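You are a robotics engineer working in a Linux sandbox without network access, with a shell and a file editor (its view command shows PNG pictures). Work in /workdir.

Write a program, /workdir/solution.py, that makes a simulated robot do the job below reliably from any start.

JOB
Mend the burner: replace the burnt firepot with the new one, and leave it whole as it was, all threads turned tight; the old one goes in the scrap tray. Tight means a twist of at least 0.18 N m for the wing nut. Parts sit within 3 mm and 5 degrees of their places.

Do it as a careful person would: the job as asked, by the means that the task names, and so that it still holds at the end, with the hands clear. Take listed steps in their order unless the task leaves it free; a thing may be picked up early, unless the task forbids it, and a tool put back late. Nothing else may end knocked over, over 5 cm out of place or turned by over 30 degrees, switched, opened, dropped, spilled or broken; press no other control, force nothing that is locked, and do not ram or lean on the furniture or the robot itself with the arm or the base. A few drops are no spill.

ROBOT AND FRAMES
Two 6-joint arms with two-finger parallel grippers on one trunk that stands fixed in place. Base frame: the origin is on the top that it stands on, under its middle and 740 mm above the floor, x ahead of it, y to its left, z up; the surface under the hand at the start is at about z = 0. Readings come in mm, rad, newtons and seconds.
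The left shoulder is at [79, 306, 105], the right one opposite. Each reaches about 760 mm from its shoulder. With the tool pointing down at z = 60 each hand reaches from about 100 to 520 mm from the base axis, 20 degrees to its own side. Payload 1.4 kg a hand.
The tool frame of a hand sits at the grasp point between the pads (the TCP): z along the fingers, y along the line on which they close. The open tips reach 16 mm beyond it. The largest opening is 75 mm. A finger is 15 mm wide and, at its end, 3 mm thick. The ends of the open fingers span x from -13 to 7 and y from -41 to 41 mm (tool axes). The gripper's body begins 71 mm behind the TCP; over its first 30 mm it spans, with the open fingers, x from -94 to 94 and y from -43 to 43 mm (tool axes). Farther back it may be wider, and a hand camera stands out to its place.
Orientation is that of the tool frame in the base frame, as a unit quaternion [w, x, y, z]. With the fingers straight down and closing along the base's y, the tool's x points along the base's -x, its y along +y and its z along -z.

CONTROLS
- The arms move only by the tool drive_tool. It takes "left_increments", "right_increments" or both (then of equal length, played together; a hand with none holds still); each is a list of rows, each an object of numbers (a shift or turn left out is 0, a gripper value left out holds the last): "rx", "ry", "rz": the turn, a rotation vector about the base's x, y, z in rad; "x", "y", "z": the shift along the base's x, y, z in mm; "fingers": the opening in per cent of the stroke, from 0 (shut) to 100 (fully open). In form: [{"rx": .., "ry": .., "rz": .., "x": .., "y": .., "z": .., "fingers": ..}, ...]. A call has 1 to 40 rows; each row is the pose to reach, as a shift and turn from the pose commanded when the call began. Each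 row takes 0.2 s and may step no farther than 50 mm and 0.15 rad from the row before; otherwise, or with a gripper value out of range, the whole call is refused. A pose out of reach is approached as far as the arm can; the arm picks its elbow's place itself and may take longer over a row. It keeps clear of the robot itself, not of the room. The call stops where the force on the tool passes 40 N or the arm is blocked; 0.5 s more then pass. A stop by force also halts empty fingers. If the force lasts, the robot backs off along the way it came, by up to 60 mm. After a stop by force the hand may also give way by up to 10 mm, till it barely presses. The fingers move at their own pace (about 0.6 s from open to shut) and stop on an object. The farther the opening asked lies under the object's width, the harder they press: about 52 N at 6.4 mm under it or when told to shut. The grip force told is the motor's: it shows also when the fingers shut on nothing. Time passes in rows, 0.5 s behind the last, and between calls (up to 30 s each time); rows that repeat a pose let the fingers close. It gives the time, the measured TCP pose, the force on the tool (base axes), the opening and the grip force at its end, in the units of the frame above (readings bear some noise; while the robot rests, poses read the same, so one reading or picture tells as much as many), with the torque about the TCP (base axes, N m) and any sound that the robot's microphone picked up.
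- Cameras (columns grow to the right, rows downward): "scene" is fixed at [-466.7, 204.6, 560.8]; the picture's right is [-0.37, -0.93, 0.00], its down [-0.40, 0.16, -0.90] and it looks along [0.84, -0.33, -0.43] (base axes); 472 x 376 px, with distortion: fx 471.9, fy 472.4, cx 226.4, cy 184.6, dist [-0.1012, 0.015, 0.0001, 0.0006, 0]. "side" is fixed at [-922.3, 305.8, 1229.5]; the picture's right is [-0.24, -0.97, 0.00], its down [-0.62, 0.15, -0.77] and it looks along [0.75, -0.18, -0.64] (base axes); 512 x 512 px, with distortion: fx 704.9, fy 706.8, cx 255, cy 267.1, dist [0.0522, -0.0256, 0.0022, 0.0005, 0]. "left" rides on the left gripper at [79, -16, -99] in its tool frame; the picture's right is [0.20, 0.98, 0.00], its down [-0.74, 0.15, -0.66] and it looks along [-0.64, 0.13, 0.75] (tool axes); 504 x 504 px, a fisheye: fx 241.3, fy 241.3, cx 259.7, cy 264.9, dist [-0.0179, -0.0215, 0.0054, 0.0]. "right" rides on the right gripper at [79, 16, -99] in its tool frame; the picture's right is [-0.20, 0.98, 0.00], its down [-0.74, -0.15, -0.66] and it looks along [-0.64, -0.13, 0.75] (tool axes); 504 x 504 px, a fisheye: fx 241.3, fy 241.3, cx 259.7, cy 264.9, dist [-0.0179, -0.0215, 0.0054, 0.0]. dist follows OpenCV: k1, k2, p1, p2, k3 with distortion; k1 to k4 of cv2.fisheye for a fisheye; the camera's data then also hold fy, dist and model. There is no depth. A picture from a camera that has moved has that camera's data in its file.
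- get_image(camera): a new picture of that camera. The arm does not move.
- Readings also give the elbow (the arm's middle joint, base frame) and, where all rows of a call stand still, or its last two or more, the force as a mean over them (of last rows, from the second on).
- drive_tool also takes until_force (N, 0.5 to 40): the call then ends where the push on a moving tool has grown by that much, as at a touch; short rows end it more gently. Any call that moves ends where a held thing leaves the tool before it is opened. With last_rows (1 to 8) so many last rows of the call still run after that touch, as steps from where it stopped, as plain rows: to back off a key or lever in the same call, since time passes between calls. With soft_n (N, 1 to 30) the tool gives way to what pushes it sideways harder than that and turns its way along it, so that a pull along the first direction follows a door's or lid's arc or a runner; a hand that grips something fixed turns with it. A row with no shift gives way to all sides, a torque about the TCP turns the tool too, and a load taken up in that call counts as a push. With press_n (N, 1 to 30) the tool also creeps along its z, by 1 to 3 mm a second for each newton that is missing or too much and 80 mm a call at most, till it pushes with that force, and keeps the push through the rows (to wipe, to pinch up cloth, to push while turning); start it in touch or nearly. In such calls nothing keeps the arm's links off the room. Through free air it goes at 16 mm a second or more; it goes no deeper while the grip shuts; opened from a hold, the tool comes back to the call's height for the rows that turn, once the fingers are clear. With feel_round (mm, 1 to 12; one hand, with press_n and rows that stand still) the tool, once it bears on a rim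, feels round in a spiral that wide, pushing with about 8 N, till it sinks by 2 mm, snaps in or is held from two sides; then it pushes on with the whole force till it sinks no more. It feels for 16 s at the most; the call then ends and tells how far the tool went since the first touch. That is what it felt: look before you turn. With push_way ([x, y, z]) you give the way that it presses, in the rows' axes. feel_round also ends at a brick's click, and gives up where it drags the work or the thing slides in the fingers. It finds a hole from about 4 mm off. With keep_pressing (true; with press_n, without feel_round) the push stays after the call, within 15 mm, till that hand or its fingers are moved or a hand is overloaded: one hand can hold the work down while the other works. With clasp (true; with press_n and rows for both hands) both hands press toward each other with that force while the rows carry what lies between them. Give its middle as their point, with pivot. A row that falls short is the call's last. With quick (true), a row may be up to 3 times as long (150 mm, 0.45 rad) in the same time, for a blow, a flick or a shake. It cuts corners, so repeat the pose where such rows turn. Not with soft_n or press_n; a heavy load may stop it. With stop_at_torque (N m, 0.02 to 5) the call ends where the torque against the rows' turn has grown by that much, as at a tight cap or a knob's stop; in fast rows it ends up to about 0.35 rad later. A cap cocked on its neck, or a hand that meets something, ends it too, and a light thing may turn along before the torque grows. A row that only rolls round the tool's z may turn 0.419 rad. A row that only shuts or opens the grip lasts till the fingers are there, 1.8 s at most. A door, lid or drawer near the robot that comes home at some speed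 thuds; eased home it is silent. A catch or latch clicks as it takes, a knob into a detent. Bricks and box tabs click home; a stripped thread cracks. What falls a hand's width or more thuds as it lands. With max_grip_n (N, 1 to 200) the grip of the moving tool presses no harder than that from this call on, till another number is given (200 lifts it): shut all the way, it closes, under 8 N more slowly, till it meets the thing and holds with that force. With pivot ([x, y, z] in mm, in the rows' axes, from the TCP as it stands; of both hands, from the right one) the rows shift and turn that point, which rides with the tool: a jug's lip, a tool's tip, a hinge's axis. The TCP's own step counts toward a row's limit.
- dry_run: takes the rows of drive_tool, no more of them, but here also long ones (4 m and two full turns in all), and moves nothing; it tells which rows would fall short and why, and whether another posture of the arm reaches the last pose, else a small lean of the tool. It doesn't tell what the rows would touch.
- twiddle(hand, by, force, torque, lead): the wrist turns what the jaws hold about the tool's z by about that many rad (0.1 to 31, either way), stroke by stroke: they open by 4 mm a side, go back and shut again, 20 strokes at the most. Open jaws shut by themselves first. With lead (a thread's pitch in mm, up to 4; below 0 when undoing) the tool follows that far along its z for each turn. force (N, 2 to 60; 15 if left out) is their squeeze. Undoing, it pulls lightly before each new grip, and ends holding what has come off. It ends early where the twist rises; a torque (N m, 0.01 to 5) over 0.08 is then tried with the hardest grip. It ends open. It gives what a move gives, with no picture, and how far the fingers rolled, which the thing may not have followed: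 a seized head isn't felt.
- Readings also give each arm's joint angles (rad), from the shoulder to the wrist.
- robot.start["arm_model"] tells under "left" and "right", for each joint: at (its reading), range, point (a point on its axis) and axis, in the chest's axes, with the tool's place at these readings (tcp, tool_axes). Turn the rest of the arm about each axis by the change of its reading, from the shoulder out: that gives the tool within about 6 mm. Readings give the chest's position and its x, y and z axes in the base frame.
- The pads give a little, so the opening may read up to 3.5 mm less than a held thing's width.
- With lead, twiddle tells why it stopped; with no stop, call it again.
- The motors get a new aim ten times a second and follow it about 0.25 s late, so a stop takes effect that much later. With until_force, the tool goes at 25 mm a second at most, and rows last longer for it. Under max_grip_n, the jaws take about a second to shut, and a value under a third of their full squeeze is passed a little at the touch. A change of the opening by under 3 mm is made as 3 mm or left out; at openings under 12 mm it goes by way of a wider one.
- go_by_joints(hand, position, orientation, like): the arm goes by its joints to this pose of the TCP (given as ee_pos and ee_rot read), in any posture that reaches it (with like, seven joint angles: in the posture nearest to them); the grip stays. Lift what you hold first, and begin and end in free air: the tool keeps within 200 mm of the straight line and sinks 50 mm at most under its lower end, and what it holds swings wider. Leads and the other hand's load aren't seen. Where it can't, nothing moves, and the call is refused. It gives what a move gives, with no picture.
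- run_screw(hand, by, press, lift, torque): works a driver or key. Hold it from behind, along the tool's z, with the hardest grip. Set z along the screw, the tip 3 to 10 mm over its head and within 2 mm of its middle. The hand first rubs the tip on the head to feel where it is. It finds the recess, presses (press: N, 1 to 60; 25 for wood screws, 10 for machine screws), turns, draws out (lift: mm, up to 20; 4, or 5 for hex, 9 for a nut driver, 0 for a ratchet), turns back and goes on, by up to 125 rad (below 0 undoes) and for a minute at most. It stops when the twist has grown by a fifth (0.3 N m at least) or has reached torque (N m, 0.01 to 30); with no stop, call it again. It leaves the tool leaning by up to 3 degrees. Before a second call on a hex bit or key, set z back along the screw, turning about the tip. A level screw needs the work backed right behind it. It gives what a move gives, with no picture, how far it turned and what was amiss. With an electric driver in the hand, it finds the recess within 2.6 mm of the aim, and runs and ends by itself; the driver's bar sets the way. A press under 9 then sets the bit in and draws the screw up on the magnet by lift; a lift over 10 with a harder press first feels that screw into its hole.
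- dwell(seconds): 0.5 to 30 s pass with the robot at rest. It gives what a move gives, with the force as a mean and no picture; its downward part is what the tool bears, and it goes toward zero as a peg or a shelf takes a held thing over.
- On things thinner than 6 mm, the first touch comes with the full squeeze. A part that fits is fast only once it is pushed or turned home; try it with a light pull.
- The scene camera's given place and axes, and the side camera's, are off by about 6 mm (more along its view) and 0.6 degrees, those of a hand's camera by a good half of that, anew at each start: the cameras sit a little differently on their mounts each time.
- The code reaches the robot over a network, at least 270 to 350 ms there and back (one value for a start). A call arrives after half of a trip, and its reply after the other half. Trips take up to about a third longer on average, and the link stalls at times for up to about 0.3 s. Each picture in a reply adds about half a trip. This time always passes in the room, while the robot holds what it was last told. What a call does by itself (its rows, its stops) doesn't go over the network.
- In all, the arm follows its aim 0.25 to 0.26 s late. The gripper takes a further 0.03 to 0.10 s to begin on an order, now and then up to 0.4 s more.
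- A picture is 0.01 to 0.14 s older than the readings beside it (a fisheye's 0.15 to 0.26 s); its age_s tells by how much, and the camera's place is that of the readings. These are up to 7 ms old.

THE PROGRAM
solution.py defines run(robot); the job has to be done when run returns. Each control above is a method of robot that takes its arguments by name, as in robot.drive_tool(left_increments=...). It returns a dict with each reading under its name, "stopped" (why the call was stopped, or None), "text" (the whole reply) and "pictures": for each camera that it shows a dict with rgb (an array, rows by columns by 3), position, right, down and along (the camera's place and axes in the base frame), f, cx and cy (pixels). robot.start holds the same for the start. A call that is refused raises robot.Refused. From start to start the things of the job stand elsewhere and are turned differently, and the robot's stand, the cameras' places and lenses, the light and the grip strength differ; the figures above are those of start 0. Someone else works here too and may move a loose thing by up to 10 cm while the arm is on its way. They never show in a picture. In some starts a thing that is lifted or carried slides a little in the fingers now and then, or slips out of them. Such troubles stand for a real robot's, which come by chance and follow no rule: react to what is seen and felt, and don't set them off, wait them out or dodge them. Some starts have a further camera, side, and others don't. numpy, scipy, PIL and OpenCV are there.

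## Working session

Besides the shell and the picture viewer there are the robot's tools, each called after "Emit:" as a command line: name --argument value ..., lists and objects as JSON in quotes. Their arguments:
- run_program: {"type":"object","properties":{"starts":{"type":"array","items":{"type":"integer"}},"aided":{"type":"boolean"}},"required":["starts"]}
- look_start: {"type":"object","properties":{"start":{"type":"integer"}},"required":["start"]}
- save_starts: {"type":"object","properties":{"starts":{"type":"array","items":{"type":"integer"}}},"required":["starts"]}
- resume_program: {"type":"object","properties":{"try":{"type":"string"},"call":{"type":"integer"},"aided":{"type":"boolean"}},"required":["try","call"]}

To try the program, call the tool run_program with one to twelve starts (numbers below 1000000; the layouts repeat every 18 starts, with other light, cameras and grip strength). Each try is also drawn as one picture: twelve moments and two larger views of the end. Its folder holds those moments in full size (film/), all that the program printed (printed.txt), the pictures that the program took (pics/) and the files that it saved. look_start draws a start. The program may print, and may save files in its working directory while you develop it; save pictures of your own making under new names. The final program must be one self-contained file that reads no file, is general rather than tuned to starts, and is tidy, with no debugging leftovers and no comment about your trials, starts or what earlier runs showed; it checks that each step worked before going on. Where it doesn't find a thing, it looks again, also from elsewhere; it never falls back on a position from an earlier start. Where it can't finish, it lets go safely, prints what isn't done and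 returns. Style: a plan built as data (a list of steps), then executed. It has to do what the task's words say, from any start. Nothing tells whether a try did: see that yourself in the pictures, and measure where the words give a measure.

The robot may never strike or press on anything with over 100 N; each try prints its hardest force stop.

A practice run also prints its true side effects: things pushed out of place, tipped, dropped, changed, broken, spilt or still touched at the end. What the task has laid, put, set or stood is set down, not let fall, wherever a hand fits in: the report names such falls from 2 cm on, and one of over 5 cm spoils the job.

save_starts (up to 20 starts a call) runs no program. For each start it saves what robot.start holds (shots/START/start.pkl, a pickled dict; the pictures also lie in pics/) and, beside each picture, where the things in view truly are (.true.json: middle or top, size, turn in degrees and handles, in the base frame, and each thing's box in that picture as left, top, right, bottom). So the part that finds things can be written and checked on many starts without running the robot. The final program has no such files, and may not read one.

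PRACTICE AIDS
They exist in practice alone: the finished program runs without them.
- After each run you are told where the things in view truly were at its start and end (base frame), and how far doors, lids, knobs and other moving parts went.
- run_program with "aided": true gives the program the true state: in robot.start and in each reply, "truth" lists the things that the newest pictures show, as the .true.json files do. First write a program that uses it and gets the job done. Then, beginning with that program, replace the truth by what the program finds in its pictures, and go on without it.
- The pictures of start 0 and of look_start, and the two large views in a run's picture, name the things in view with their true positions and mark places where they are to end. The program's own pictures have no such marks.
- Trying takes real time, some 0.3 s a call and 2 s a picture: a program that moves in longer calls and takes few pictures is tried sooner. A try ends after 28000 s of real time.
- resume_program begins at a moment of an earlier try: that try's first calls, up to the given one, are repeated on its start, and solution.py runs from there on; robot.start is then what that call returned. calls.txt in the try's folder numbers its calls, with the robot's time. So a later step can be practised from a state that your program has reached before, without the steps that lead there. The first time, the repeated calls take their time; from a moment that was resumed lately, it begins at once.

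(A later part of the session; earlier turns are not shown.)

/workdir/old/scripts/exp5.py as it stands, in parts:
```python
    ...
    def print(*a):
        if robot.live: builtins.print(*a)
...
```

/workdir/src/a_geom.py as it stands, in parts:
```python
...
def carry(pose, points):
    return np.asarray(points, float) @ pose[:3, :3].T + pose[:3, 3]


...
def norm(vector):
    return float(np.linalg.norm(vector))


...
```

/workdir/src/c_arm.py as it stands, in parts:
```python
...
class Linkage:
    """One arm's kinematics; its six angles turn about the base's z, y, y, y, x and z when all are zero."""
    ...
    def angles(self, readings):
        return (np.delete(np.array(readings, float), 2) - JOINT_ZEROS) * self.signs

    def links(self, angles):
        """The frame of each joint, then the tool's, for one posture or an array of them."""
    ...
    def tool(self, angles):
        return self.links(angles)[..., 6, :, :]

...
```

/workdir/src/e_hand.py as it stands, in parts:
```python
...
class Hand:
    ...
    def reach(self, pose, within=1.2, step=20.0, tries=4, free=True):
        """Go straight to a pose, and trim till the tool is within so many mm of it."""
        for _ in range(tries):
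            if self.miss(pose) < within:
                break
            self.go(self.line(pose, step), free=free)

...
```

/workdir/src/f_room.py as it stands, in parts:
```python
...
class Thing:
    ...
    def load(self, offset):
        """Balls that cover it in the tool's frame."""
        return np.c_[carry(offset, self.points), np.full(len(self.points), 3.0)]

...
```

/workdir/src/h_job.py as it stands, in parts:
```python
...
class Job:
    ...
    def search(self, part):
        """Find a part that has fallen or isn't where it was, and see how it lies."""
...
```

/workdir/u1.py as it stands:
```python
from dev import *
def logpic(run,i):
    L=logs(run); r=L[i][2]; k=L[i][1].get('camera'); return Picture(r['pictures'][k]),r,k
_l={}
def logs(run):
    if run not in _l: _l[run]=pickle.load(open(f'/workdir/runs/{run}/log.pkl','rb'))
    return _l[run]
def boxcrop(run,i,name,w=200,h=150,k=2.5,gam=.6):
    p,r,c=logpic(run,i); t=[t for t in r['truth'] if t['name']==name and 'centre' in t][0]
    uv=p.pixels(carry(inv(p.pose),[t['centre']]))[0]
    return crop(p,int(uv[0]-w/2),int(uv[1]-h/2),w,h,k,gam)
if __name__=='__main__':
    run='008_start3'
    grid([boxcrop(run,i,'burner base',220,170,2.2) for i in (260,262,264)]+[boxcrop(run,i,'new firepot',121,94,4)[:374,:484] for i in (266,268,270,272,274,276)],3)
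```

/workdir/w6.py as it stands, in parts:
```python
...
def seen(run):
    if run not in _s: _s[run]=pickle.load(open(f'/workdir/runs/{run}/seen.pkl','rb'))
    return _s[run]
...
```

```bash
cd /workdir; sed -n 640,660p runs/014_start43/notes.txt | cut -c1-180; grep -n "screw_on second" -A14 runs/014_start43/notes.txt | cut -c1-170; sed -n 236,251p runs/014_start43/notes.txt | cut -c1-170; ls runs/014*/seen.pkl
```

```text
609 1210     ways l0.0/0 l0.0/0 l0.9/4 
609 1210     pick first nut
609 1210      come_to left first nut 57 41
610 1216       way left vias 0 gap 33 
612 1218       see first nut OK ex0.79/50/c1 d [-12.8 9.1 0.7 -0.3 0.5 3.4] at [286.8 -50.3 0.5 -93.6 0.5] err [13 -2 1 -1] tilt0 
612 1218      aim left first nut 1.80
615 1223       reach miss 0.6 [0.5 -0.0 0.2] F[-0 0 -2] 
616 1223       see first nut OK ex0.76/51/c1 d [0.6 0.6 1.8 -0.5 0.1 0.4] at [287.4 -50.6 1.8 -93.2 0.9] err [14 -3 2 -0] tilt0 
616 1223      aim left first nut 1.10
617 1225       reach miss 0.9 [0.3 -0.8 -0.1] F[-2 3 0] 
618 1225       see first nut OK ex0.77/47/c1 d [0.1 0.8 0.5 0.1 0.4 -0.2] at [288.0 -50.6 2.1 -93.4 1.1] err [14 -3 2 -0] tilt0 
620 1229      taken left gap 13.3 lean 5 
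622 1231      see first nut OK ex0.71/34/c0 d [-0.1 -0.1 -0.4 -0.3 -0.6 2.3] loc [0.8 -0.2 16.3 -0.5 3.9 -17.3] err [14 -2 0 -1] tilt0 
623 1233   come_to left burner 35
623 1233    way left vias 2 gap 20 
625 1240    see first nut OK ex0.71/36/c1 d [0.2 -0.1 0.1 -0.3 -1.0 0.1] loc [0.5 -0.2 16.2 -0.3 2.8 -17.4] err [13 -4 2 -1] tilt0 
625 1240    see burner OK ex0.79/305/c0 d [-0.8 0.7 -0.2 0.2 0.1 -0.2] at [250.7 79.8 0.6 88.0 0.4] err [16 -2 0 -1] tilt0 
625 1240   aim left burner 1.30
626 1242    reach miss 1.2 [-0.3 0.4 -2.0] F[1 -2 2] 
627 1242    see first nut OK ex0.63/31/c0 d [0.1 -0.1 0.2 -0.0 -0.1 0.1] loc [0.4 -0.3 16.1 -0.3 2.7 -17.5] err [15 -3 1 -0] tilt2 
627 1242    see burner OK ex0.77/294/c0 d [0.6 -0.4 -0.1 0.1 -0.1 0.3] at [251.1 80.0 0.5 88.2 0.3] err [16 -2 0 -1] tilt0 
713:788 1500 screw_on second nut
714-788 1500  start_thread second nut
715-788 1500   fetch second nut
716-788 1500    ways l0.0/0 l0.0/0 l0.9/4 
717-788 1500    take second nut
718-788 1500     ways l0.0/0 l0.0/0 l0.9/4 
719-788 1500     pick second nut
720-788 1500      come_to left second nut 57 41
721-789 1502       way left vias 2 gap 8 
722-791 1507       see second nut OK ex0.82/48/c1 d [-0.4 -3.3 1.5 -0.6 -0.9 -0.0] at [217.0 328.1 1.2 -165.1 1.1] err [14 2 1 -0] tilt0 
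723-791 1507      aim left second nut 1.80
724-793 1510        STOP left held back from a pose out of reach F [6 1 8] tq0.05
725-793 1510        !! Trouble('the left arm was held back from a pose out of reach')
726-793 1510 recover
727:796 1516 screw_on second nut
728-796 1516  start_thread second nut
729-796 1516   fetch second nut
730-796 1516    ways l0.0/0 l0.0/0 l0.9/4 
731-796 1516    take second nut
732-796 1516     ways l0.0/0 l0.0/0 l0.9/4 
733-796 1516     pick second nut
734-796 1516      come_to left second nut 57 47.40
735-797 1518       way left vias 2 gap 11 
736-799 1521       see second nut OK ex0.80/46/c1 d [-0.7 1.7 1.1 -0.2 -0.2 -0.1] at [216.4 326.9 1.5 -165.0 1.4] err [14 1 2 -0] tilt0 
737-799 1521      aim left second nut 1.80
738-800 1523       reach miss 1.3 [-1.1 0.1 -0.9] F[-0 2 2] 
739-801 1523       see second nut OK ex0.78/53/c0 d [-0.3 0.3 0.4 -0.8 -0.0 -0.0] at [216.5 326.7 1.6 -165.0 1.9] err [14 1 2 0] tilt0 
740-801 1523      aim left second nut 1.10
741-805 1528       reach miss 1.2 [-1.1 0.4 0.5] F[2 -2 0] 
--
754:819 1548 screw_on second nut
755-819 1548  search second nut
756-820 1550   way left vias 2 gap 31 
757-822 1556   way left vias 0 gap 39 
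758-824 1559   see burner OK ex0.66/132/c3 d [4.2 0.2 -1.5 0.7 -0.2 -0.1] at [251.4 83.7 -0.2 88.1 0.6] err [16 1 -1 -1] tilt0 
759-824 1559   way left vias 0 gap 36 
760-826 1563   see burner OK ex0.67/143/c3 d [-0.8 0.5 -1.0 0.4 -0.1 0.1] at [252.0 83.2 -0.5 88.3 0.7] err [17 -0 -1 -1] tilt0 
761-826 1563   track_down second nut True reach 200 [260.8 310.8 7.4 -34.1 90.0] inb [218 4 8] lie (90, 0) err [14 1 0 -1] tilt90 cpu6.8
762-826 1563   way left vias 2 gap 28 
763-828 1576   way left vias 2 gap 22 
764-830 1582   see burner OK ex0.70/116/c0 d [-1.2 0.6 0.5 -0.1 0.1 -0.1] at [251.9 82.4 -0.1 88.3 0.6] err [16 -1 -1 -1] tilt0 
765-830 1582   track_down second nut True reach 50 [262.3 311.0 7.4 -32.4 90.0] inb [219 2 8] lie (90, 0) err [16 1 0 1] tilt90 cpu4.3
766-830 1582  start_thread second nut
767-830 1582   fetch second nut
768-830 1582    ways l2.8/54 l3.0/51 l3.1/58 
212 519     reach miss 1.3 [-0.6 1.1 0.9] F[1 -1 1] 
213 519     see burner OK ex0.81/442/c1 d [-1.5 1.3 0.4 0.1 0.2 0.0] at [248.6 78.7 2.0 87.7 0.3] err [13 -4 1 -0] tilt0 
214 521     reach miss 0.9 [-0.0 0.1 -1.6] F[1 -1 1] 
215 521     see burner OK ex0.83/460/c1 d [0.7 0.5 0.5 0.1 0.0 -0.0] at [248.5 79.0 2.3 87.7 0.3] err [13 -3 2 -0] tilt0 
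215 521    aim left burner 1.10
216 523     reach miss 0.3 [-0.1 -0.2 -0.1] F[2 -3 2] 
217 523     see burner OK ex0.80/468/c0 d [-0.5 -0.2 -0.4 0.0 0.1 0.0] at [248.6 78.8 1.9 87.7 0.4] err [13 -3 1 -0] tilt0 
219 527    taken left gap 23.7 lean 0 
221 529    see bar OK ex0.76/165/c0 d [-0.1 0.2 -0.1 -0.0 -0.1 -0.0] loc [-0.4 -0.2 24.6 0.0 -0.0 -180.0] err [12 -3 2 -0] tilt0 
222 531  ways l0.0/0 l1.2/8 l2.3/16 
222 531  park bar
222 531   free_spot [295.0 425.0 0.0 180.0 0.0] 
222 531   set_down bar
222 531    way left vias 2 gap 40 
223 535    TESTDROP bar [260.1 226.2 288.7 113.5 39.3] in burner [146.1 -4.5 287.6 25.5 39.4]
225 538    !! Trouble('the left arm was test drop')
runs/014_start11/seen.pkl
runs/014_start37/seen.pkl
runs/014_start44/seen.pkl
```

```bash
cd /workdir; sed -n 741,753p runs/014_start43/notes.txt | cut -c1-170; cat > /tmp/a.py <<'E'
from w6 import *
import re
out=[]
for f in sorted(glob.glob('runs/01[1-4]*/log.pkl')):
    run=f.split('/')[1]; L=pickle.load(open(f,'rb')); K={s:Linkage(L[0][2],s) for s in('left','right')}
    for i,(n,k,r) in enumerate(L):
        if n!='drive_tool': continue
        for s in K:
            if s+'_increments' in k:
                m=re.search(r"out of reach.*",r['text'])
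                out.append((run,i,s,K[s].angles(r[s+'_joint angles']),r[s+'_finger_gap'],m.group(0)[-110:] if m else ''))
    del L
pickle.dump(out,open('postures.pkl','wb'))
for o in out:
    if o[5]: print(o[0][2:],o[1],o[2],o[3],o[4],o[5][-75:])
E
./py /tmp/a.py | cut -c1-200
```

```text
805 1528       reach miss 1.2 [-1.1 0.4 0.5] F[2 -2 0] 
806 1528       see second nut OK ex0.69/55/c0 d [0.3 0.3 0.3 -0.5 -0.1 -0.0] at [216.3 326.5 1.8 -165.0 2.4] err [14 0 2 0] tilt0 
807 1530       reach miss 1.1 [-0.7 -0.3 -1.4] F[-2 3 -0] 
808 1530       see second nut OK ex0.68/54/c1 d [-0.1 0.2 -0.7 -0.1 0.5 0.0] at [216.4 326.5 1.3 -165.0 2.2] err [14 0 1 0] tilt0 
810 1534      taken left gap 36.5 lean 20 
812 1536      see second nut OK ex0.78/55/c0 d [0.0 0.5 0.3 0.4 -0.2 -0.6] loc [-3.8 -0.2 15.3 -14.9 -16.5 89.8] err [14 -1 2 -1] tilt1 
813 1538     park second nut
813 1538      free_spot [220.0 325.0 1.0 150.0 0.0] 
813 1538      set_down second nut
813 1538       way left vias 2 gap 27 
814 1541       TESTDROP second nut [220.1 324.4 98.6 151.8 0.9] in burner [242.6 37.5 99.3 63.4 1.0]
816 1544       !! Trouble('the left arm was test drop')
816 1544 recover
1_start0 272 left [-0.83  0.46 -0.25 -0.14 -0.02  1.96] 54.4 : joint 6 at its end (1 is at the shoulder); short by 5.0 mm and 0.035 rad)
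1_start0 283 left [-0.83  0.94 -1.   -0.03 -0.07  0.48] 0.0 : joint 4 at its end (1 is at the shoulder); short by 3.0 mm and 0.052 rad)
1_start0 285 left [-0.84  0.94 -0.99 -0.04 -0.07  0.33] 0.0 : joint 4 at its end (1 is at the shoulder); short by 6.0 mm and 0.087 rad)
1_start0 288 left [-0.87  0.95 -0.99 -0.04 -0.07  0.05] 0.0 : joint 4 at its end (1 is at the shoulder); short by 3.0 mm and 0.087 rad)
1_start0 290 left [-0.9   0.95 -0.98 -0.03 -0.06 -0.19] 0.0 : joint 4 at its end (1 is at the shoulder); short by 3.0 mm and 0.087 rad)
1_start0 292 left [-0.79  0.48 -0.17 -0.43  0.06  2.02] 55.4 : joint 6 at its end (1 is at the shoulder); short by 1.0 mm and 0.332 rad)
1_start12 232 right [ 0.2  -0.21  0.49 -0.41 -0.07 -1.48] 55.4  arm can't take that pose from this posture; short by 0.0 mm and 0.052 rad)
1_start12 233 right [ 0.3  -0.14  0.45 -0.43 -0.08 -2.04] 55.4 : joint 6 at its end (1 is at the shoulder); short by 6.0 mm and 0.052 rad)
1_start12 234 right [ 0.3  -0.14  0.45 -0.42 -0.08 -2.04] 55.6  joint 6 at its end (1 is at the shoulder); short by 17.0 mm and 0.122 rad)
1_start12 235 right [ 0.3  -0.14  0.45 -0.42 -0.08 -2.04] 55.6 : joint 6 at its end (1 is at the shoulder); short by 1.0 mm and 0.105 rad)
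1_start12 236 right [ 0.46  0.64 -0.58 -0.05  0.    0.34] 0.0 : joint 4 at its end (1 is at the shoulder); short by 6.0 mm and 0.122 rad)
1_start12 237 right [ 0.59  0.35 -0.1  -0.26 -0.14  2.05] 54.5 : joint 6 at its end (1 is at the shoulder); short by 4.0 mm and 0.314 rad)
1_start12 239 right [ 0.59  0.35 -0.1  -0.26 -0.14  2.05] 54.5  joint 6 at its end (1 is at the shoulder); short by 32.0 mm and 0.122 rad)
1_start12 240 right [ 0.6   0.35 -0.1  -0.26 -0.14  2.05] 54.5 : joint 6 at its end (1 is at the shoulder); short by 35.0 mm and 0.14 rad)
3_start22 133 right [ 1.65 -0.82  1.16 -1.15 -0.01  0.09] 53.9 row 2: the arm would meet the robot's body; short by 19.0 mm and 0.035 rad)
3_start22 134 right [ 1.65 -0.82  1.16 -1.15 -0.01  0.09] 53.9 (row 1: the arm would meet the robot's body; short by 7.0 mm and 0.017 rad)
3_start22 135 right [ 1.65 -0.82  1.16 -1.15 -0.01  0.09] 53.9 (row 1: the arm would meet the robot's body; short by 7.0 mm and 0.017 rad)
3_start22 136 right [ 1.65 -0.82  1.16 -1.15 -0.01  0.09] 53.9 (row 1: the arm would meet the robot's body; short by 7.0 mm and 0.017 rad)
3_start22 147 right [ 1.65 -0.82  1.16 -1.15 -0.01  0.09] 53.9 (row 1: the arm would meet the robot's body; short by 9.0 mm and 0.035 rad)
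3_start22 148 right [ 1.65 -0.81  1.16 -1.15 -0.01  0.09] 53.9 (row 1: the arm would meet the robot's body; short by 5.0 mm and 0.035 rad)
3_start22 149 right [ 1.65 -0.81  1.16 -1.15 -0.01  0.09] 53.9  (row 1: the arm would meet the robot's body; short by 9.0 mm and 0.07 rad)
3_start22 150 right [ 1.65 -0.81  1.16 -1.15 -0.01  0.09] 53.9  (row 1: the arm would meet the robot's body; short by 8.0 mm and 0.07 rad)
3_start22 152 right [ 1.65 -0.81  1.16 -1.15 -0.01  0.09] 53.9  (row 1: the arm would meet the robot's body; short by 9.0 mm and 0.07 rad)
3_start22 153 right [ 1.65 -0.81  1.16 -1.15 -0.01  0.09] 53.9 (row 1: the arm would meet the robot's body; short by 8.0 mm and 0.052 rad)
3_start22 154 right [ 1.65 -0.81  1.16 -1.15 -0.01  0.09] 53.9 (row 1: the arm would meet the robot's body; short by 8.0 mm and 0.052 rad)
3_start22 155 right [ 1.65 -0.81  1.16 -1.15 -0.01  0.09] 53.9 (row 1: the arm would meet the robot's body; short by 8.0 mm and 0.052 rad)
3_start22 157 right [ 1.65 -0.81  1.16 -1.15 -0.01  0.09] 53.9 (row 1: the arm would meet the robot's body; short by 8.0 mm and 0.052 rad)
3_start22 158 right [ 1.65 -0.81  1.16 -1.15 -0.01  0.09] 53.9 (row 1: the arm would meet the robot's body; short by 8.0 mm and 0.052 rad)
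3_start22 159 right [ 1.65 -0.81  1.16 -1.15 -0.01  0.09] 53.9 (row 1: the arm would meet the robot's body; short by 8.0 mm and 0.052 rad)
3_start22 160 right [ 1.65 -0.81  1.16 -1.15 -0.01  0.09] 53.9 (row 1: the arm would meet the robot's body; short by 8.0 mm and 0.052 rad)
3_start22 163 right [ 1.66 -0.81  1.16 -1.15 -0.01  0.09] 0.0 row 1: the arm would meet the robot's body; short by 21.0 mm and 0.087 rad)
3_start22 176 right [ 1.76 -0.74  0.93 -0.93 -0.12  0.04] 53.9 (row 14: the arm would meet the robot's body; short by 23.0 mm and 0.0 rad)
3_start22 178 right [ 1.76 -0.71  0.95 -0.95 -0.12  0.01] 53.9 row 4: the arm would meet the robot's body; short by 15.0 mm and 0.017 rad)
3_start22 179 right [ 1.75 -0.7   0.92 -0.92 -0.11  0.01] 53.9 4 (row 4: the arm would meet the robot's body; short by 7.0 mm and 0.0 rad)
3_start22 180 right [ 1.74 -0.7   0.9  -0.89 -0.1   0.02] 53.9 5 (row 5: the arm would meet the robot's body; short by 8.0 mm and 0.0 rad)
3_start22 181 right [ 1.73 -0.68  0.89 -0.86 -0.08  0.02] 53.9 (row 5: the arm would meet the robot's body; short by 7.0 mm and 0.017 rad)
3_start22 183 right [ 1.72 -0.68  0.88 -0.85 -0.07  0.02] 53.9 5 (row 5: the arm would meet the robot's body; short by 4.0 mm and 0.0 rad)
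3_start22 184 right [ 1.7  -0.68  0.87 -0.83 -0.07  0.03] 53.9 5 (row 5: the arm would meet the robot's body; short by 4.0 mm and 0.0 rad)
3_start22 185 right [ 1.7  -0.68  0.87 -0.82 -0.08  0.03] 53.9 5 (row 5: the arm would meet the robot's body; short by 5.0 mm and 0.0 rad)
3_start22 186 right [ 1.71 -0.68  0.86 -0.8  -0.08  0.03] 53.9 5 (row 5: the arm would meet the robot's body; short by 4.0 mm and 0.0 rad)
3_start22 189 right [ 1.71 -0.66  0.85 -0.78 -0.07  0.03] 53.9 (row 5: the arm would meet the robot's body; short by 4.0 mm and 0.017 rad)
3_start22 190 right [ 1.71 -0.66  0.85 -0.77 -0.06  0.03] 53.9 (row 5: the arm would meet the robot's body; short by 4.0 mm and 0.017 rad)
3_start22 210 right [ 0.68 -0.14 -0.3  -0.05 -0.02  0.  ] 55.1  joint 4 at its end (1 is at the shoulder); short by 45.0 mm and 0.175 rad)
3_start32 102 left [-1.18 -0.52  1.11 -1.15 -0.34 -0.48] 53.8 (row 1: the arm would meet the robot's body; short by 4.0 mm and 0.017 rad)
4_start11 262 left [-0.71  0.49 -0.81 -0.04 -0.02 -1.5 ] 23.9 4: joint 4 at its end (1 is at the shoulder); short by 7.0 mm and 0.07 rad)
4_start43 793 left [ 0.13 -0.12  0.72 -0.43 -0.   -0.14] 41.0 (row 1: the arm would meet the robot's body; short by 4.0 mm and 0.017 rad)
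4_start50 518 left [-0.74 -0.61  1.11 -0.88  0.34  0.63] 36.6 (row 1: the arm would meet the robot's body; short by 6.0 mm and 0.017 rad)
4_start50 521 left [-0.74 -0.62  1.11 -0.88  0.33  0.62] 53.6 (row 1: the arm would meet the robot's body; short by 3.0 mm and 0.017 rad)
4_start50 524 left [-0.74 -0.62  1.11 -0.88  0.34  0.63] 73.5 (row 1: the arm would meet the robot's body; short by 4.0 mm and 0.035 rad)
4_start50 526 left [-1.32 -0.76  0.95 -0.34  0.57 -1.91] 53.6 ow 24: the arm would meet the robot's body; short by 28.0 mm and 0.017 rad)
```

```bash
cd /workdir; cat > /tmp/a.py <<'E'
from w6 import *
P=pickle.load(open('postures.pkl','rb'))
st=pickle.load(open('shots/0/start.pkl','rb')); K={s:Linkage(st,s) for s in('left','right')}
print(st['arm_model']['left']['point'])
def seg(p,a,b):
    t=np.clip(((p-a)@(b-a))/((b-a)@(b-a)),0,1); return np.linalg.norm(p-a-t[...,None]*(b-a),axis=-1)
def feats(s,q,gap):
    Ls=K[s].links(q); T=Ls[6]; foot=K[s].foot[:3,3]
    cam=carry(T,[79,-16 if s=='left' else 16,-99]); tcp=T[:3,3]; body=carry(T,[-44,0,-100]); wr=Ls[4][:3,3]; w3=Ls[3][:3,3]
    col=(foot*[1,1,0],foot*[1,1,0]+[0,0,105]); up=(Ls[1][:3,3],Ls[2][:3,3])
    pts=np.array([cam,tcp,body,wr,w3])
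    return np.r_[seg(pts,*col),seg(pts,*up),seg(pts,np.array([0,0,0.]),np.array([-100,0,400.]))]
last=None
print('col: cam tcp body wr w3 | upper: cam tcp body wr w3 | mast')
for o in P:
    if "body" in o[5] and (last is None or np.abs(o[3]-last).max()>.08): last=o[3]; print(o[0][2:],o[1],np.round(feats(o[2],o[3],o[4])).astype(int))
F=np.array([feats(o[2],o[3],o[4]) for o in P if not o[5] and '013_start22' not in o[0]])
print(np.sort(F,0)[[0,2,5,10,30,100]].round().astype(int))
E
./py /tmp/a.py | cut -c1-200
```

```text
[[60.0, 300.0, -40.9], [79.1, 305.8, 0.0], [79.1, 305.8, 0.0], [181.2, 336.8, 241.5], [422.0, 409.9, 258.4], [459.9, 421.4, 184.5], [422.0, 410.2, 149.1]]
col: cam tcp body wr w3 | upper: cam tcp body wr w3 | mast
3_start22 133 [ 95 222 189 168 173  82 207 170 153 153 215  99 147 195 250]
3_start22 176 [101 224 215 210 227  81 204 198 194 194 214 100 140 185 239]
3_start22 183 [ 98 216 217 217 240  79 196 200 200 202 220 107 141 181 230]
3_start22 190 [ 92 205 214 220 248  74 185 197 201 207 229 117 144 182 226]
3_start32 102 [111 224 203 185 191 103 219 183 167 164 243 140 180 220 246]
4_start43 793 [ 97 143 205 236 285  66 134 185 203 224 357 385 435 453 475]
4_start50 518 [108 172 167 164 190  98 174 148 147 163 221 293 302 290 301]
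4_start50 526 [236 183 138 165 223 223 169 123 149 191 350 311 259 246 263]
[[ 93 125 138 149 162  61 106 119 131 138  91 121 123 139 156]
 [ 94 126 139 150 162  66 107 122 132 138  91 121 129 144 157]
 [ 95 130 142 151 162  70 119 123 133 139  92 131 138 157 174]
 [ 97 130 144 155 172  80 123 124 137 144  95 140 139 158 175]
 [111 141 148 164 187  93 135 130 147 161 103 144 148 162 176]
 [137 162 167 185 212 109 149 148 166 181 125 159 166 177 193]]
```

```bash
cd /workdir; ls runs/014*/seen.pkl; tail -qn1 /tmp/replay/014_*/notes.txt | cut -c1-80; cat > /tmp/a.py <<'E'
from w6 import *
for run in ('014_start11','014_start37','014_start44'):
    L=logs(run); K={s:Linkage(L[0][2],s) for s in('left','right')}
    D=[(m['i'],K[m['side']].tool(m['q'])[:3,3]-K[m['side']].tool(m['exp'])[:3,3],m['load'],np.abs(m['q']-m['exp']).max()) for m in seen(run)['moves'] if m['free'] and not m['stopped']]
    d=np.array([norm(x[1]) for x in D]); print(run,len(d),np.percentile(d,[50,90,97,99]),[(x[0],np.round(x[1]).astype(int).tolist(),x[2]) for x in D if norm(x[1])>6][:14])
E
./py /tmp/a.py | cut -c1-900
```

```text
runs/014_start11/seen.pkl
runs/014_start37/seen.pkl
runs/014_start43/seen.pkl
runs/014_start44/seen.pkl
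412 883   way left vias 0 gap 8 
94 244   way left vias 0 gap 46 
247 610   see burner OK ex0.80/281/c0 d [-0.1 -0.1 -1.4 -0.1 0.1 0.2] at [286.5 
1005 1973  way left vias 0 gap 45 
125 248   way right vias 0 gap 29 
193 459   see burner OK ex0.63/244/c1 d [-0.1 -0.2 -0.9 -0.3 -0.1 0.2] at [244.3
014_start11 220 [17.94 40.42 41.69 42.26] [(180, [0, -1, 20], None), (181, [0, -1, 19], None), (182, [-1, -1, 19], None), (183, [0, -1, 19], None), (185, [2, 0, 21], None), (186, [1, 0, 21], None), (187, [0, -1, 21], None), (188, [1, 0, 21], None), (190, [1, 1, 21], None), (191, [1, 0, 20], None), (192, [1, 0, 20], None), (193, [1, 0, 21], None), (194, [-1, 1, 38], None), (195, [-1, 1, 38], None)]
014_start37 37 [0.97 2.37 2.78 2.81] []
014_start44 48 [1.68 3.36 4.91 4.99] []
```

```bash
cd /workdir; sed -i "s/('014_start11','014_start37','014_start44')/('014_start43',)/" /tmp/a.py; sed -i 's/\[:14\]/[:40]/' /tmp/a.py; ./py /tmp/a.py | cut -c1-1800; cat /tmp/ed1.py /tmp/ed2.py
```

```text
014_start43 332 [ 1.4   3.48 13.86 28.37] [(247, [5, 0, 7], None), (248, [6, -1, 7], None), (249, [6, -1, 6], None), (250, [7, -2, 7], None), (252, [10, 1, 10], None), (253, [10, 1, 10], None), (254, [10, 1, 9], None), (255, [10, 1, 10], None), (572, [5, -19, -5], None), (573, [9, -21, -6], None), (574, [6, -18, -9], None), (575, [7, -20, -7], None), (577, [13, -29, -6], None), (578, [11, -27, -9], None), (579, [11, -28, -9], None), (580, [12, -29, -8], None), (598, [1, -2, -12], None), (600, [1, -1, -7], None), (798, [-3, 1, -7], None)]
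import re
def sub(f,a,b,n=1):
    p='/workdir/src/'+f; s=open(p).read(); assert s.count(a)>=1,(f,a); assert n!=1 or s.count(a)==1,(f,a,s.count(a)); open(p,'w').write(s.replace(a,b))
if __name__=='__main__':
    sub('c_arm.py','''"""The angles for a tool pose, elbow up, and how far (rad) the elbow is from its full stretch."""''','''"""The angles for a tool pose, elbow up, and the room that is left to the arm's full stretch."""''')
    sub('c_arm.py','(upper + lower - 12 - span) / 100','(upper + lower - 5 - span) / 200')
    sub('c_arm.py','''    def room(self, angles):''','''    def rates(self, angles, point):
        """How a point of the tool's frame shifts, and how the tool turns, with each joint."""
        links = self.links(angles)
        axes = links[np.arange(6), :3, JOINT_AXES]
        return np.vstack([np.cross(axes, carry(links[6], point) - links[:6, :3, 3]).T, axes.T])

    def room(self, angles):''')
    sub('d_models.py','''    shape = Shape(4.0).solid(block(124, 94, 0, TRAY_FLOOR, 8), drawn=False)
    shape.loop(ring(130, 100, 10, 22))
    shape.loop(ring(124, 94, 7, 22))
''','''    shape = Shape(4.0).solid(block(124, 94, 0, TRAY_FLOOR, 8), drawn=False)
    shape.edges = Shape(4.0).solid(block(130, 100, 0, 20.5, 11), sharp=np.pi).edges
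    shape.loop(ring(126, 96, 10, 22))
''')
    sub('d_models.py','''    """A card that leans back over its foot and two ribs."""
    shape = Shape().solid(block(*LEAFLET_FOOT, 0, 2), drawn=False)
    shape.solid([[x, y + back, z]''','''    """A card that leans back on two ribs, over a flat foot."""
    shape = Shape().solid([[x, y + back, z]''')
    sub('e_hand.py','''FRICTION = np.array([0.0045, 0.0095, 0.0095, 0.005, 0.006, 0.007])''','''FRICTION = np.array([0.0045, 0.011, 0.009, 0.005, 0.006, 0.007])
SOFTNESS = np.array([0, 0.04, 0.054, 0.25, 0.25, 0.25]) / 1000
BIAS, DRIFT = np.full(6, 0.004), np.array([1.0] * 3 + [0.003] * 3)''')
    sub('e_hand.py','''a step that changes with the posture. The hand itself follows what sets
    the readings apart from the commands: each joint's friction, backlash and sag."""''','''a step that changes with the posture. The hand's own belief holds what sets
    the readings apart from the commands, friction aside: a bias for each joint, a drift of the commanded
    pose, and the sag under a load."""''')
    sub('e_hand.py','''        self.sag = np.zeros(6)
''','''        self.barred = []
        self.servo = Belief()
        self.bias, self.drift, heft = self.servo.add(BIAS), self.servo.add(DRIFT), self.servo.add([0.3])
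        self.servo.mean[heft] = 1.0
''')
    sub('e_hand.py','''        return angles, min(self.linkage.room(angles), stretch)
''','''        barred = [np.abs(angles - posture)[:4].max() - 0.25 for posture in self.barred]
        return angles, min(self.linkage.room(angles), stretch, *barred)
''')
    s=open('/workdir/src/e_hand.py').read(); a=s.index('    def aims(self'); b=s.index('    def line(self')
    s=s[:a]+'''    def sag_slope(self, angles):
        """How the readings' lag behind their aims depends on the hand's own belief, at this posture."""
        weight, middle = (self.load.weight, carry(self.load.local, self.load.middle)) if self.load else (0, UP)
        levers = self.linkage.rates(angles, middle)[2]
        return np.c_[np.eye(6), np.linalg.pinv(self.linkage.rates(angles, np.zeros(3))), -weight * SOFTNESS * levers]

    def sag(self, angles):
        return np.clip(self.sag_slope(angles) @ self.servo.mean, -0.08, 0.08)

    def aims(self, goals):
        """Joint aims that lead past these goals by the joints' friction, and the readings expected at the end."""
        last, lead = self.angles, self.linkage.solve(self.command)[0] + self.sag(self.angles) - self.angles
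        lead = np.clip(lead, -1.4 * FRICTION, 1.4 * FRICTION)
        aims, geared = [], self.geared
        for goal in goals:
            moving, way = np.abs(goal - geared) > 0.0012, np.sign(goal - geared)
            lead = np.where(moving, way * FRICTION, lead * 0.5)
            geared, last = np.where(moving, goal, geared), np.where(moving, goal + way * BACKLASH, last)
            aims.append(np.clip(last + lead - self.sag(last), self.linkage.low + 0.004, self.linkage.high - 0.004))
        return aims, last

    def send(self, poses, opening=None, quick=False, **options):
        """Command these poses, one to a row where the step allows it; tells why the call stopped, or None."""
        rows, last = [], self.command
        for pose in poses:
            step = apart(last, pose)
            count = int(max(norm(step[:3]) / 49, norm(step[3:]) / 0.147) / (3 if quick else 1)) + 1
            rows += [between(last, pose, (k + 1) / count) for k in range(count)]
            last = pose
        if opening is not None:
            self.opening = opening
        if quick:
            options["quick"] = True
        for start in range(0, len(rows), 40):
            increments = []
            for pose in rows[start:start + 40]:
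                step = np.r_[pose[:3, 3] - self.command[:3, 3], turn_of(pose[:3, :3] @ self.command[:3, :3].T)]
                increments.append(dict(zip(("x", "y", "z", "rx", "ry", "rz"), map(float, step))))
                if opening is not None:
                    increments[-1]["fingers"] = float(np.clip(100 * opening / STROKE, 0, 100))
            reply = self.robot.drive_tool(**{self.side + "_increments": increments}, **options)
            self.take(reply)
            self.command = pose
            if "robot's body" in reply["text"]:
                self.barred.append(self.linkage.solve(last)[0])
            if reply["stopped"] or "out of reach" in reply["text"]:
                self.servo.fade(self.drift, 0.0, 3 * DRIFT)
                sag = self.sag(self.angles) if self.load and self.holds(self.load) else np.zeros(6)
                self.command = self.linkage.tool(self.angles - sag + np.clip(sag, -FRICTION, FRICTION))
                return reply["stopped"] or "held back from a pose out of reach"
        return None

    def drive(self, goals, opening=None, free=True, wait=0, **options):
        """Lead the readings along joint goals; in free air, learn from where they end."""
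        before = self.angles
        moved = np.abs(goals[-1] - before) @ [1, 1, 1, 0.5, 0.5, 0.3]
        self.servo.fade(self.bias, np.exp(-3.7 * moved), BIAS)
        aims, expected = self.aims(goals)
        stopped = self.send([self.command] * wait + list(self.linkage.tool(np.array(aims))), opening, **options)
        if free and not stopped:
            noise = np.where(np.abs(expected - before) > 0.001, 0.002, 0.006)
            self.servo.learn(self.sag_slope(self.angles), np.clip(self.angles - expected, -0.02, 0.02), np.diag(noise ** 2))
        self.belief.fade(self.part[12:], np.exp(-np.sqrt(20 * moved)), JITTER)
        self.belief.loosen(self.part[:12], np.diag(0.001 * moved * ERRORS ** 2))
        return stopped

'''+s[b:]; open('/workdir/src/e_hand.py','w').write(s)
    sub('e_hand.py','''        if self.drive(goals, opening, **options):
            raise Trouble("the %s arm was %s" % (self.side, self.reply["stopped"]))''','''        stopped = self.drive(goals, opening, **options)
        if stopped:
            raise Trouble("the %s arm was %s" % (self.side, stopped))''')
    sub('e_hand.py','''        """Stop pushing, then open."""
        self.drive([self.geared] * 2, free=False)
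        self.grip(opening)
        self.load = None
''','''        """Neither push nor bear any more, then open."""
        self.load = None
        self.drive([self.geared] * 3, free=False)
        self.grip(opening)
''')
    sub('e_hand.py','abs(self.gap - thing.lie.hold.width) < 2.5','abs(self.gap - thing.width) < 2.5')
    sub('e_hand.py','''        self.reply = reply
''','')
import sys; sys.path.insert(0,'/tmp')
from ed1 import sub
def cut(f,a,b,new):
    p='/workdir/src/'+f; s=open(p).read(); i=s.index(a); j=s.index(b,i) if b else len(s); open(p,'w').write(s[:i]+new+s[j:])
if __name__=='__main__':
    F='f_room.py'
    sub(F,'Lie((95, 0), Hold((0, 19, 30)','Lie((81, 0), Hold((0, 19, 30)'); sub(F,'Lie((0, 95), POT_WALLS','Lie((0, 81), POT_WALLS'); sub(F,'Lie((88, 0), NUT_WINGS','Lie((90, 0), NUT_WINGS')
    sub(F,'''the opening that clears it; the tool's leans about that line, in degrees.''','''the opening that clears it; the tool's leans about that line, in degrees. A mere pinch has only gap and opening.''')
    cut(F,'    patch is the length','        self.part = belief','''    patch is the length, width and height of the top by which it is picked out from the table; top is the
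    height at which things can lie on it. A part also has its ways to lie, standing first, the rise by which
    the fingers clear it, and its weight beside a firepot's."""

    def __init__(self, name, shape, belief, patch=None, lies=(), rise=0.0, weight=0.0, top=0.0, red=False, margin=0.0):
        self.name, self.shape, self.belief, self.patch, self.lies = name, shape, belief, patch, lies
        self.rise, self.weight, self.top, self.red, self.margin = rise, weight, top, red, margin
''')
    sub(F,'''        self.lie = lies[0] if lies else None
''','''        self.lie, self.width = (lies[0], lies[0].hold.width) if lies else (None, None)
''')
    sub(F,'''    def load(self, offset):''','''    def pinches(self):
        """Grasps from above, each with a cost, that shut on whatever part of it lies between the fingers."""
        pose = self.pose
        for yaw, lean, shift in itertools.product(np.arange(12) * np.pi / 6, (0, -0.35, 0.35, -0.7, 0.7), (0, -0.55, 0.55)):
            tool = frame(carry(pose, self.middle + [shift * self.high[0], 0, 0]),
                         spin(yaw_of(pose) + yaw) @ turn([0, lean, 0]) @ DOWN)
            edges = carry(inv(tool) @ pose, self.shape.edges[:, :3])
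            edges = edges[np.abs(edges[:, 0]) < 9]
            low, high = edges.min(0), edges.max(0)
            width = high[1] - low[1]
            if width < STROKE - 10:
                tool = tool @ frame([0, low[1] + width / 2, min(high[2], low[2] + 25) - 16])
                tips = carry(tool, finger_balls(width)[:, :3])[:, 2].min()
                tool = raised(tool, max(carry(pose, self.corners)[:, 2].min() + 0.8 - tips, 0))
                yield (2 * abs(lean) + 5 * abs(shift) + 3 * abs(np.sin(2 * yaw)),
                       Grasp(inv(pose) @ tool, Hold(None, None, width, width + 10, None)))

    def load(self, offset):''')
    sub(F,'''        gap = min(wide.min(), close[arm].min())
        if gap < -8 or min(wide[fingers].min(), close[fingers].min()) < -1.5:
            return np.inf
        return 25 * max(0.1 - room, 0) + (max(22 - gap, 0) / 9) ** 2
''','''        gap, rub = min(wide.min(), close[arm].min()), -1.5 - min(wide[fingers].min(), close[fingers].min())
        if gap < -8 or rub > 3:
            return np.inf
        return 25 * max(0.1 - room, 0) + (max(22 - gap, 0) / 9) ** 2 + 5 * max(rub, 0)
''')
    sub(F,'''np.maximum(75 - heights, 0) / 30
''','''np.maximum(75 - heights, 0) / 30
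            risks += bool(hand.load) * np.maximum(heights - 130, 0) / 40
''')
    G='g_sight.py'
    sub(G,'HUES = (36, 32, 18)','LOOKS = (36, 32, 18, 8)')
    cut(G,'def colours(picture)','def colours_at','''def colours(picture):
    """For each pixel, how much it looks like the yellow table and like the red tray; and its look beside the table's.

    A look is a cell in the space of two hues, brightness and texture."""
    if not hasattr(picture, "classes"):
        r, g, b = np.moveaxis(np.log(cv2.GaussianBlur(picture.rgb.astype(np.float32), (0, 0), 0.9) + 6), -1, 0)
        warm, yellow = r - g, g - b
        likely = (warm > 0) & (warm < 0.4) & (yellow > 0.25) & (g > 4)
        w, y, lit = [np.median(v[likely]) for v in (warm, yellow, g)] if likely.sum() > 500 else (0.2, 0.5, 5.0)
        table = ramp(yellow, 0.5 * y, 0.7 * y) * ramp(abs(warm - w), 0.25, 0.15) * ramp(g - lit, -1.5, -1.1)
        texture = cv2.GaussianBlur(np.hypot(*np.gradient(g)), (0, 0), 1.5)
        looks = np.array([(warm - w + 0.8) / 0.06, (yellow - y + 1.2) / 0.08, (g - lit + 3.4) / 0.25,
                          np.log(texture / 0.008 + 1e-6) / 0.45])
        picture.classes = np.dstack([table, ramp(warm - w, 0.3, 0.45)]).astype(np.float32)
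        picture.looks = np.ravel_multi_index(looks.astype(int), LOOKS, "clip")
    return picture.classes, picture.looks


def likeness(picture, looks):
    """For each pixel, how much more its look goes with these looks than with the picture at large."""
    def spread(values):
        return ndimage.gaussian_filter(np.bincount(values, minlength=np.prod(LOOKS)).reshape(LOOKS) / len(values), 0.9)

    present = colours(picture)[1]
    own, usual = spread(looks), spread(present[picture.inside(np.dstack(np.indices(present.shape)[::-1]))])
    return (own / (own + 3 * usual + 3e-6)).astype(np.float32).ravel()[present]


''')
    cut(G,'    def track_down(',None,'''    def fix_view(self, picture, mark):
        """Correct a picture's camera by a mark, if that is in view, and keep it so."""
        if picture.inside(picture.pixels(carry(self.view(picture, mark)[0], mark.middle))):
            self.see(picture, mark)
        camera = picture.pose_at(self.belief.mean)
        picture.pose_at = lambda mean: camera
        return picture

    def at_rest(self, part, pose):
        """The lie nearest to a pose; the pose made level, unless the part leans on something; whether it could be so."""
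        lie, pose = max(((lie, pose @ flat(0, 0, yaw)) for lie in part.lies for yaw in (0, np.pi)),
                        key=lambda both: tilted(both[0].tilt)[2] @ both[1][2, :3])
        others, middle = [other for other in self.things if other.known and other is not part], carry(pose, part.middle)
        level = max(other.top * (np.abs(carry(inv(other.pose), middle)[:2]) < other.high[:2]).all() for other in others)
        rest = part.resting(lie.tilt)
        rest = flat(*middle[:2], yaw_of(pose @ inv(rest)), level) @ rest
        level = tilt_of(pose @ inv(rest)) < 0.1 + 3 / part.high[0] and abs(carry(rest, part.middle)[2] - middle[2]) < 11
        leaning = min(other.distance(carry(pose, part.corners)).min() for other in others) < 7
        return lie, pose if leaning and not level else rest, leaning or level

    def track_down(self, pictures, part, reach):
        """Find a part within reach of its last place, however it lies: by its looks, then by its edges."""
        def fits(pose):
            return [locate(picture, part.shape, [inv(camera) @ pose], doubt(4, 3, part.middle), screen, 8, 1)
                    for picture, camera, screen in zip(pictures, cameras, screens)]

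        part.found = False
        step = max(reach / 70, 2.0)
        corner = np.r_[part.place[:2] - reach, -12.0]
        cells = np.moveaxis(np.indices((int(2 * reach / step),) * 2 + (int(156 / step),)), 0, -1)
        cloud = self.evidence(pictures, part, corner + step * cells.reshape(-1, 3)).reshape(cells.shape[:3])
        kinds = poses_in_cloud(part, cloud, corner, step, self.random)
        best = max(kind[0][0] for kind in kinds)
        guesses = [pose for kind in kinds for score, pose in kind if score > min(best - 0.15, kind[0][0] - 0.06)]
        cameras = [picture.pose_at(self.belief.mean) for picture in pictures]
        screens = [self.scenery(picture, part)[1] for picture in pictures]
        poses = []
        for picture, camera, screen in zip(pictures, cameras, screens):
            near = [inv(camera) @ pose for pose in guesses]
            poses += [camera @ fit.pose for fit in likely_fits(picture, part.shape, near, doubt(5, 8, part.middle), screen, 8, 8)]
        pose, seen = max(((pose, fits(pose)) for pose in poses), default=(None, []),
                         key=lambda both: sum(fit.merit for fit in both[1]) * (1 if self.at_rest(part, both[0])[2] else 0.7))
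        seen = [(picture, fit) for picture, fit in zip(pictures, seen) if fit.share > 0.42]
        if best < 0 or not seen:
            return False
        part.set(None, pose, 15, 15)
        for picture, fit in seen:
            self.learn(picture, part, fit, 1.0)
        part.lie, pose, _ = self.at_rest(part, part.pose)
        part.set(None, pose, 3, 2.5)
        return True
''')
    sub(G,'''"""Different poses at which a thing best fills a cloud of evidence: lying flat, or askew. Each has its score."""''','''"""For each lie, level or askew, different poses at which a thing best fills a cloud of evidence, with their scores."""''')
    sub(G,'''        left = np.flatnonzero(2 * lies + askew == kind)
''','''        left = np.flatnonzero(2 * lies + askew == kind)
        found.append([])
''')
    sub(G,'found.append((scores[i], frame','found[-1].append((scores[i], frame')
    sub(G,'part.colours','part.looks',0); sub(G,'note_colours','note_looks',0); sub(F,'self.colours','self.looks')
    H='h_job.py'
    sub(H,'(180, 104, BASE_TOP)),','(180, 104, BASE_TOP), top=BASE_TOP),'); sub(H,'POT_LIES, 38)','POT_LIES, 38, 1.0)',0); sub(H,'BAR_LIES, 22)','BAR_LIES, 22, 0.7)'); sub(H,'(130, 100, 22), red=True','(130, 100, 22), top=TRAY_FLOOR, red=True')
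    sub(H,'pictures.append(self.busy.look())','pictures.append(self.eyes.fix_view(self.busy.look(), self.burner))')
    sub(H,'''tells whether they all show."""''','''tells whether the last one shows."""''')
    sub(H,'''        return all([self.eyes.see(picture, thing) for thing in things])''','''        return [self.eyes.see(picture, thing) for thing in things][-1:] == [True]''')
    cut(H,'        for cost, hand, grasp in ways:\n            if cost < best.cost','        return best\n\n    def free_spot','''        for cost, hand, wide in ways:
            narrow = Grasp(wide.pose, wide.hold._replace(opening=wide.hold.width + 9))
            for cost, grasp in ((cost, wide), (cost + 4, narrow)):
                if cost < best.cost:
                    best = min(best, Way(cost + self.effort(hand, thing, grasp, pose, support), hand, grasp), key=first)
''')
    sub(H,'''        hand.grip(0)
        if not hand.holds(thing):
            thing.lose()''','''        hand.grip(0)
        thing.width = hold.width if hold.leans else max(hand.gap, 4)
        if not hand.holds(thing):
            thing.lose()''')
    sub(H,'hand.let_go(thing.lie.hold.opening)','hand.let_go(np.clip(thing.width + 15, thing.lie.hold.opening, STROKE))')
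    cut(H,'    def take(self, thing','    def tip(','''    def take(self, thing, ways):
        """Pick a thing up in one of these ways; where none suits the place it lies at, move it instead."""
        pinches = [Way(cost + 12, hand, grasp) for cost, grasp in thing.pinches() for hand in self.hands]
        direct = self.best_pick(thing, ways, thing.pose, thing.holder)
        easy = self.best_pick(thing, self.ways(thing, thing.lie) + sorted(pinches, key=first), thing.pose, thing.holder)
        if not easy.hand:
            thing.lose()
            raise Trouble("no hand reaches the " + thing.name)
        if direct.cost < easy.cost + ways[0].cost + 7:
            self.pick(thing, direct)
        else:
            self.pick(thing, easy)
            self.park(thing, ways)
            if not easy.grasp.hold.leans:
                thing.lose()

''')
    cut(H,'    def discard(','    def off_seat','''    def lies_in(self, thing, tray):
        """Whether a thing lies level on the tray's floor; one that is lost is searched for first."""
        if not thing.known:
            self.search(thing)
        pose = inv(tray.pose) @ thing.pose
        level = tilt_of(pose @ inv(thing.resting(thing.lie.tilt))) < 0.1 and carry(pose, thing.corners)[:, 2].min() < 14
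        return level and not thing.held and (np.abs(carry(pose, thing.middle)[:2]) < 32).all()

    def discard(self, thing, seat):
        """Stand a thing in the tray."""
        if not self.lies_in(thing, seat.support):
            pose = self.fetch(thing, seat)
            self.set_down(thing, lambda: seat.support.pose @ pose, seat.support)
            if not self.lies_in(thing, seat.support):
                raise Trouble("the %s doesn't stand well in the %s" % (thing.name, seat.support.name))

''')
    sub(H,'''        nut.set(seat.support, flat(seat.x, 0, yaw, np.clip(height, seat.z, THREAD_START)))
''','''        nut.set(seat.support, flat(seat.x, 0, yaw, np.clip(height, seat.z, THREAD_START)))
        nut.lie, nut.width = nut.lies[0], nut.lies[0].hold.width
''')
    cut(H,'    def unscrew(','    def start_thread','''    def stroke(self, strokes, nut, yaws, step, limit):
        """Shut the fingers on a nut and turn it from one yaw to the other; tells whether that met this torque."""
        hand, height = strokes.hand, nut.local[2, 3]
        hand.reach(strokes.pose(yaws[0], height), 1.4, 10, tries=2, free=False)
        end = max(height + PITCH * (yaws[1] - yaws[0]) / (2 * np.pi), strokes.seat.z)
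        stopped = hand.drive(strokes.sweep(yaws, (height, end), step), 0, free=False, wait=1, quick=True, stop_at_torque=limit)
        if not hand.holds(nut):
            raise Trouble("the fingers missed the " + nut.name)
        self.set_nut(nut, strokes.seat, yaws[1] + TWIST * np.sign(yaws[0] - yaws[1]), end)
        return bool(stopped)

    def lifts_off(self, strokes, nut, yaw):
        """Lift a gripped nut off its stud, if a light pull moves it."""
        hand = strokes.hand
        if not strokes.comes_up(yaw, nut.local[2, 3]):
            return False
        self.taken(hand, nut, flat(0, 0, TWIST) @ strokes.grasp)
        hand.rise(12, 5, free=False)
        self.watch(hand, strokes.seat.support)
        hand.rise(20)
        return True

    def unscrew(self, nut, seat):
        """Turn a nut off its stud by half turns, and lift it."""
        strokes, yaw = self.come_to_nut(nut, seat, TWIST)
        hand = strokes.hand
        if nut.local[2, 3] > THREAD_START - 2.5:
            # At the end of the stud it may lie loose, or be caught askew: then it is first turned in.
            hand.reach(strokes.pose(yaw, nut.local[2, 3]), 1.4, 10, tries=2, free=False)
            hand.grip(0)
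            if hand.holds(nut) and self.lifts_off(strokes, nut, yaw):
                return
            self.stroke(strokes, nut, (yaw, strokes.low), 0.2, 0.3)
            strokes.swing((strokes.low, strokes.high), nut.local[2, 3])
            self.stroke(strokes, nut, (strokes.high, strokes.low), 0.2, 0.3)
            yaw = strokes.low
        for count in range(20):
            height = nut.local[2, 3]
            if count % 3 == 1:
                self.aim(hand, lambda: strokes.pose(yaw, height), seat.support, 1.3, looks=1, free=False)
            near_end = height > THREAD_START - 2
            if self.stroke(strokes, nut, (yaw, strokes.high), 0.1 if count < 2 else 0.3, 0.45 if near_end else 1.0):
                raise Trouble("the %s is jammed" % nut.name)
            if near_end and self.lifts_off(strokes, nut, strokes.high):
                return
            yaw = strokes.low
            strokes.swing((strokes.high, yaw), nut.local[2, 3])
        raise Trouble("the %s doesn't come off" % nut.name)

    def take_off(self, nut, seat):
        """Unscrew a nut and stand it on the table."""
        if self.on_stud(nut, seat):
            self.unscrew(nut, seat)
        self.lay_aside(nut, seat)

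''')
    cut(H,'''            hand.reach(strokes.pose(yaw, height), 1.4, 10, tries=2, free=False)
            sunk =''','''            elif self.tighten''','''            step, limit = (0.3, 0.3) if height > seat.z + 1.7 else (0.085, 0.17)
            if not self.stroke(strokes, nut, (yaw, strokes.low), step, limit):
                friction.append(hand.torque[2])
''')
    sub(H,'strokes.swing((strokes.low, yaw), sunk)','strokes.swing((strokes.low, yaw), nut.local[2, 3])')
    cut('i_plan.py','    Step(Job.unscrew, "first','    Step(Job.lay_aside, "bar"','''    Step(Job.take_off, "first nut", "first stud", "unscrew the first wing nut and lay it aside"),
    Step(Job.take_off, "second nut", "second stud", "unscrew the second wing nut and lay it aside"),
''')
    Z='z_dev.py'
    sub(Z,"; self.reply=dict(self.reply,stopped='test drop')",''); sub(Z,'Dev.step<8','Dev.step<6',0); sub(Z,'come_to_nut unscrew','come_to_nut take_off unscrew')
```

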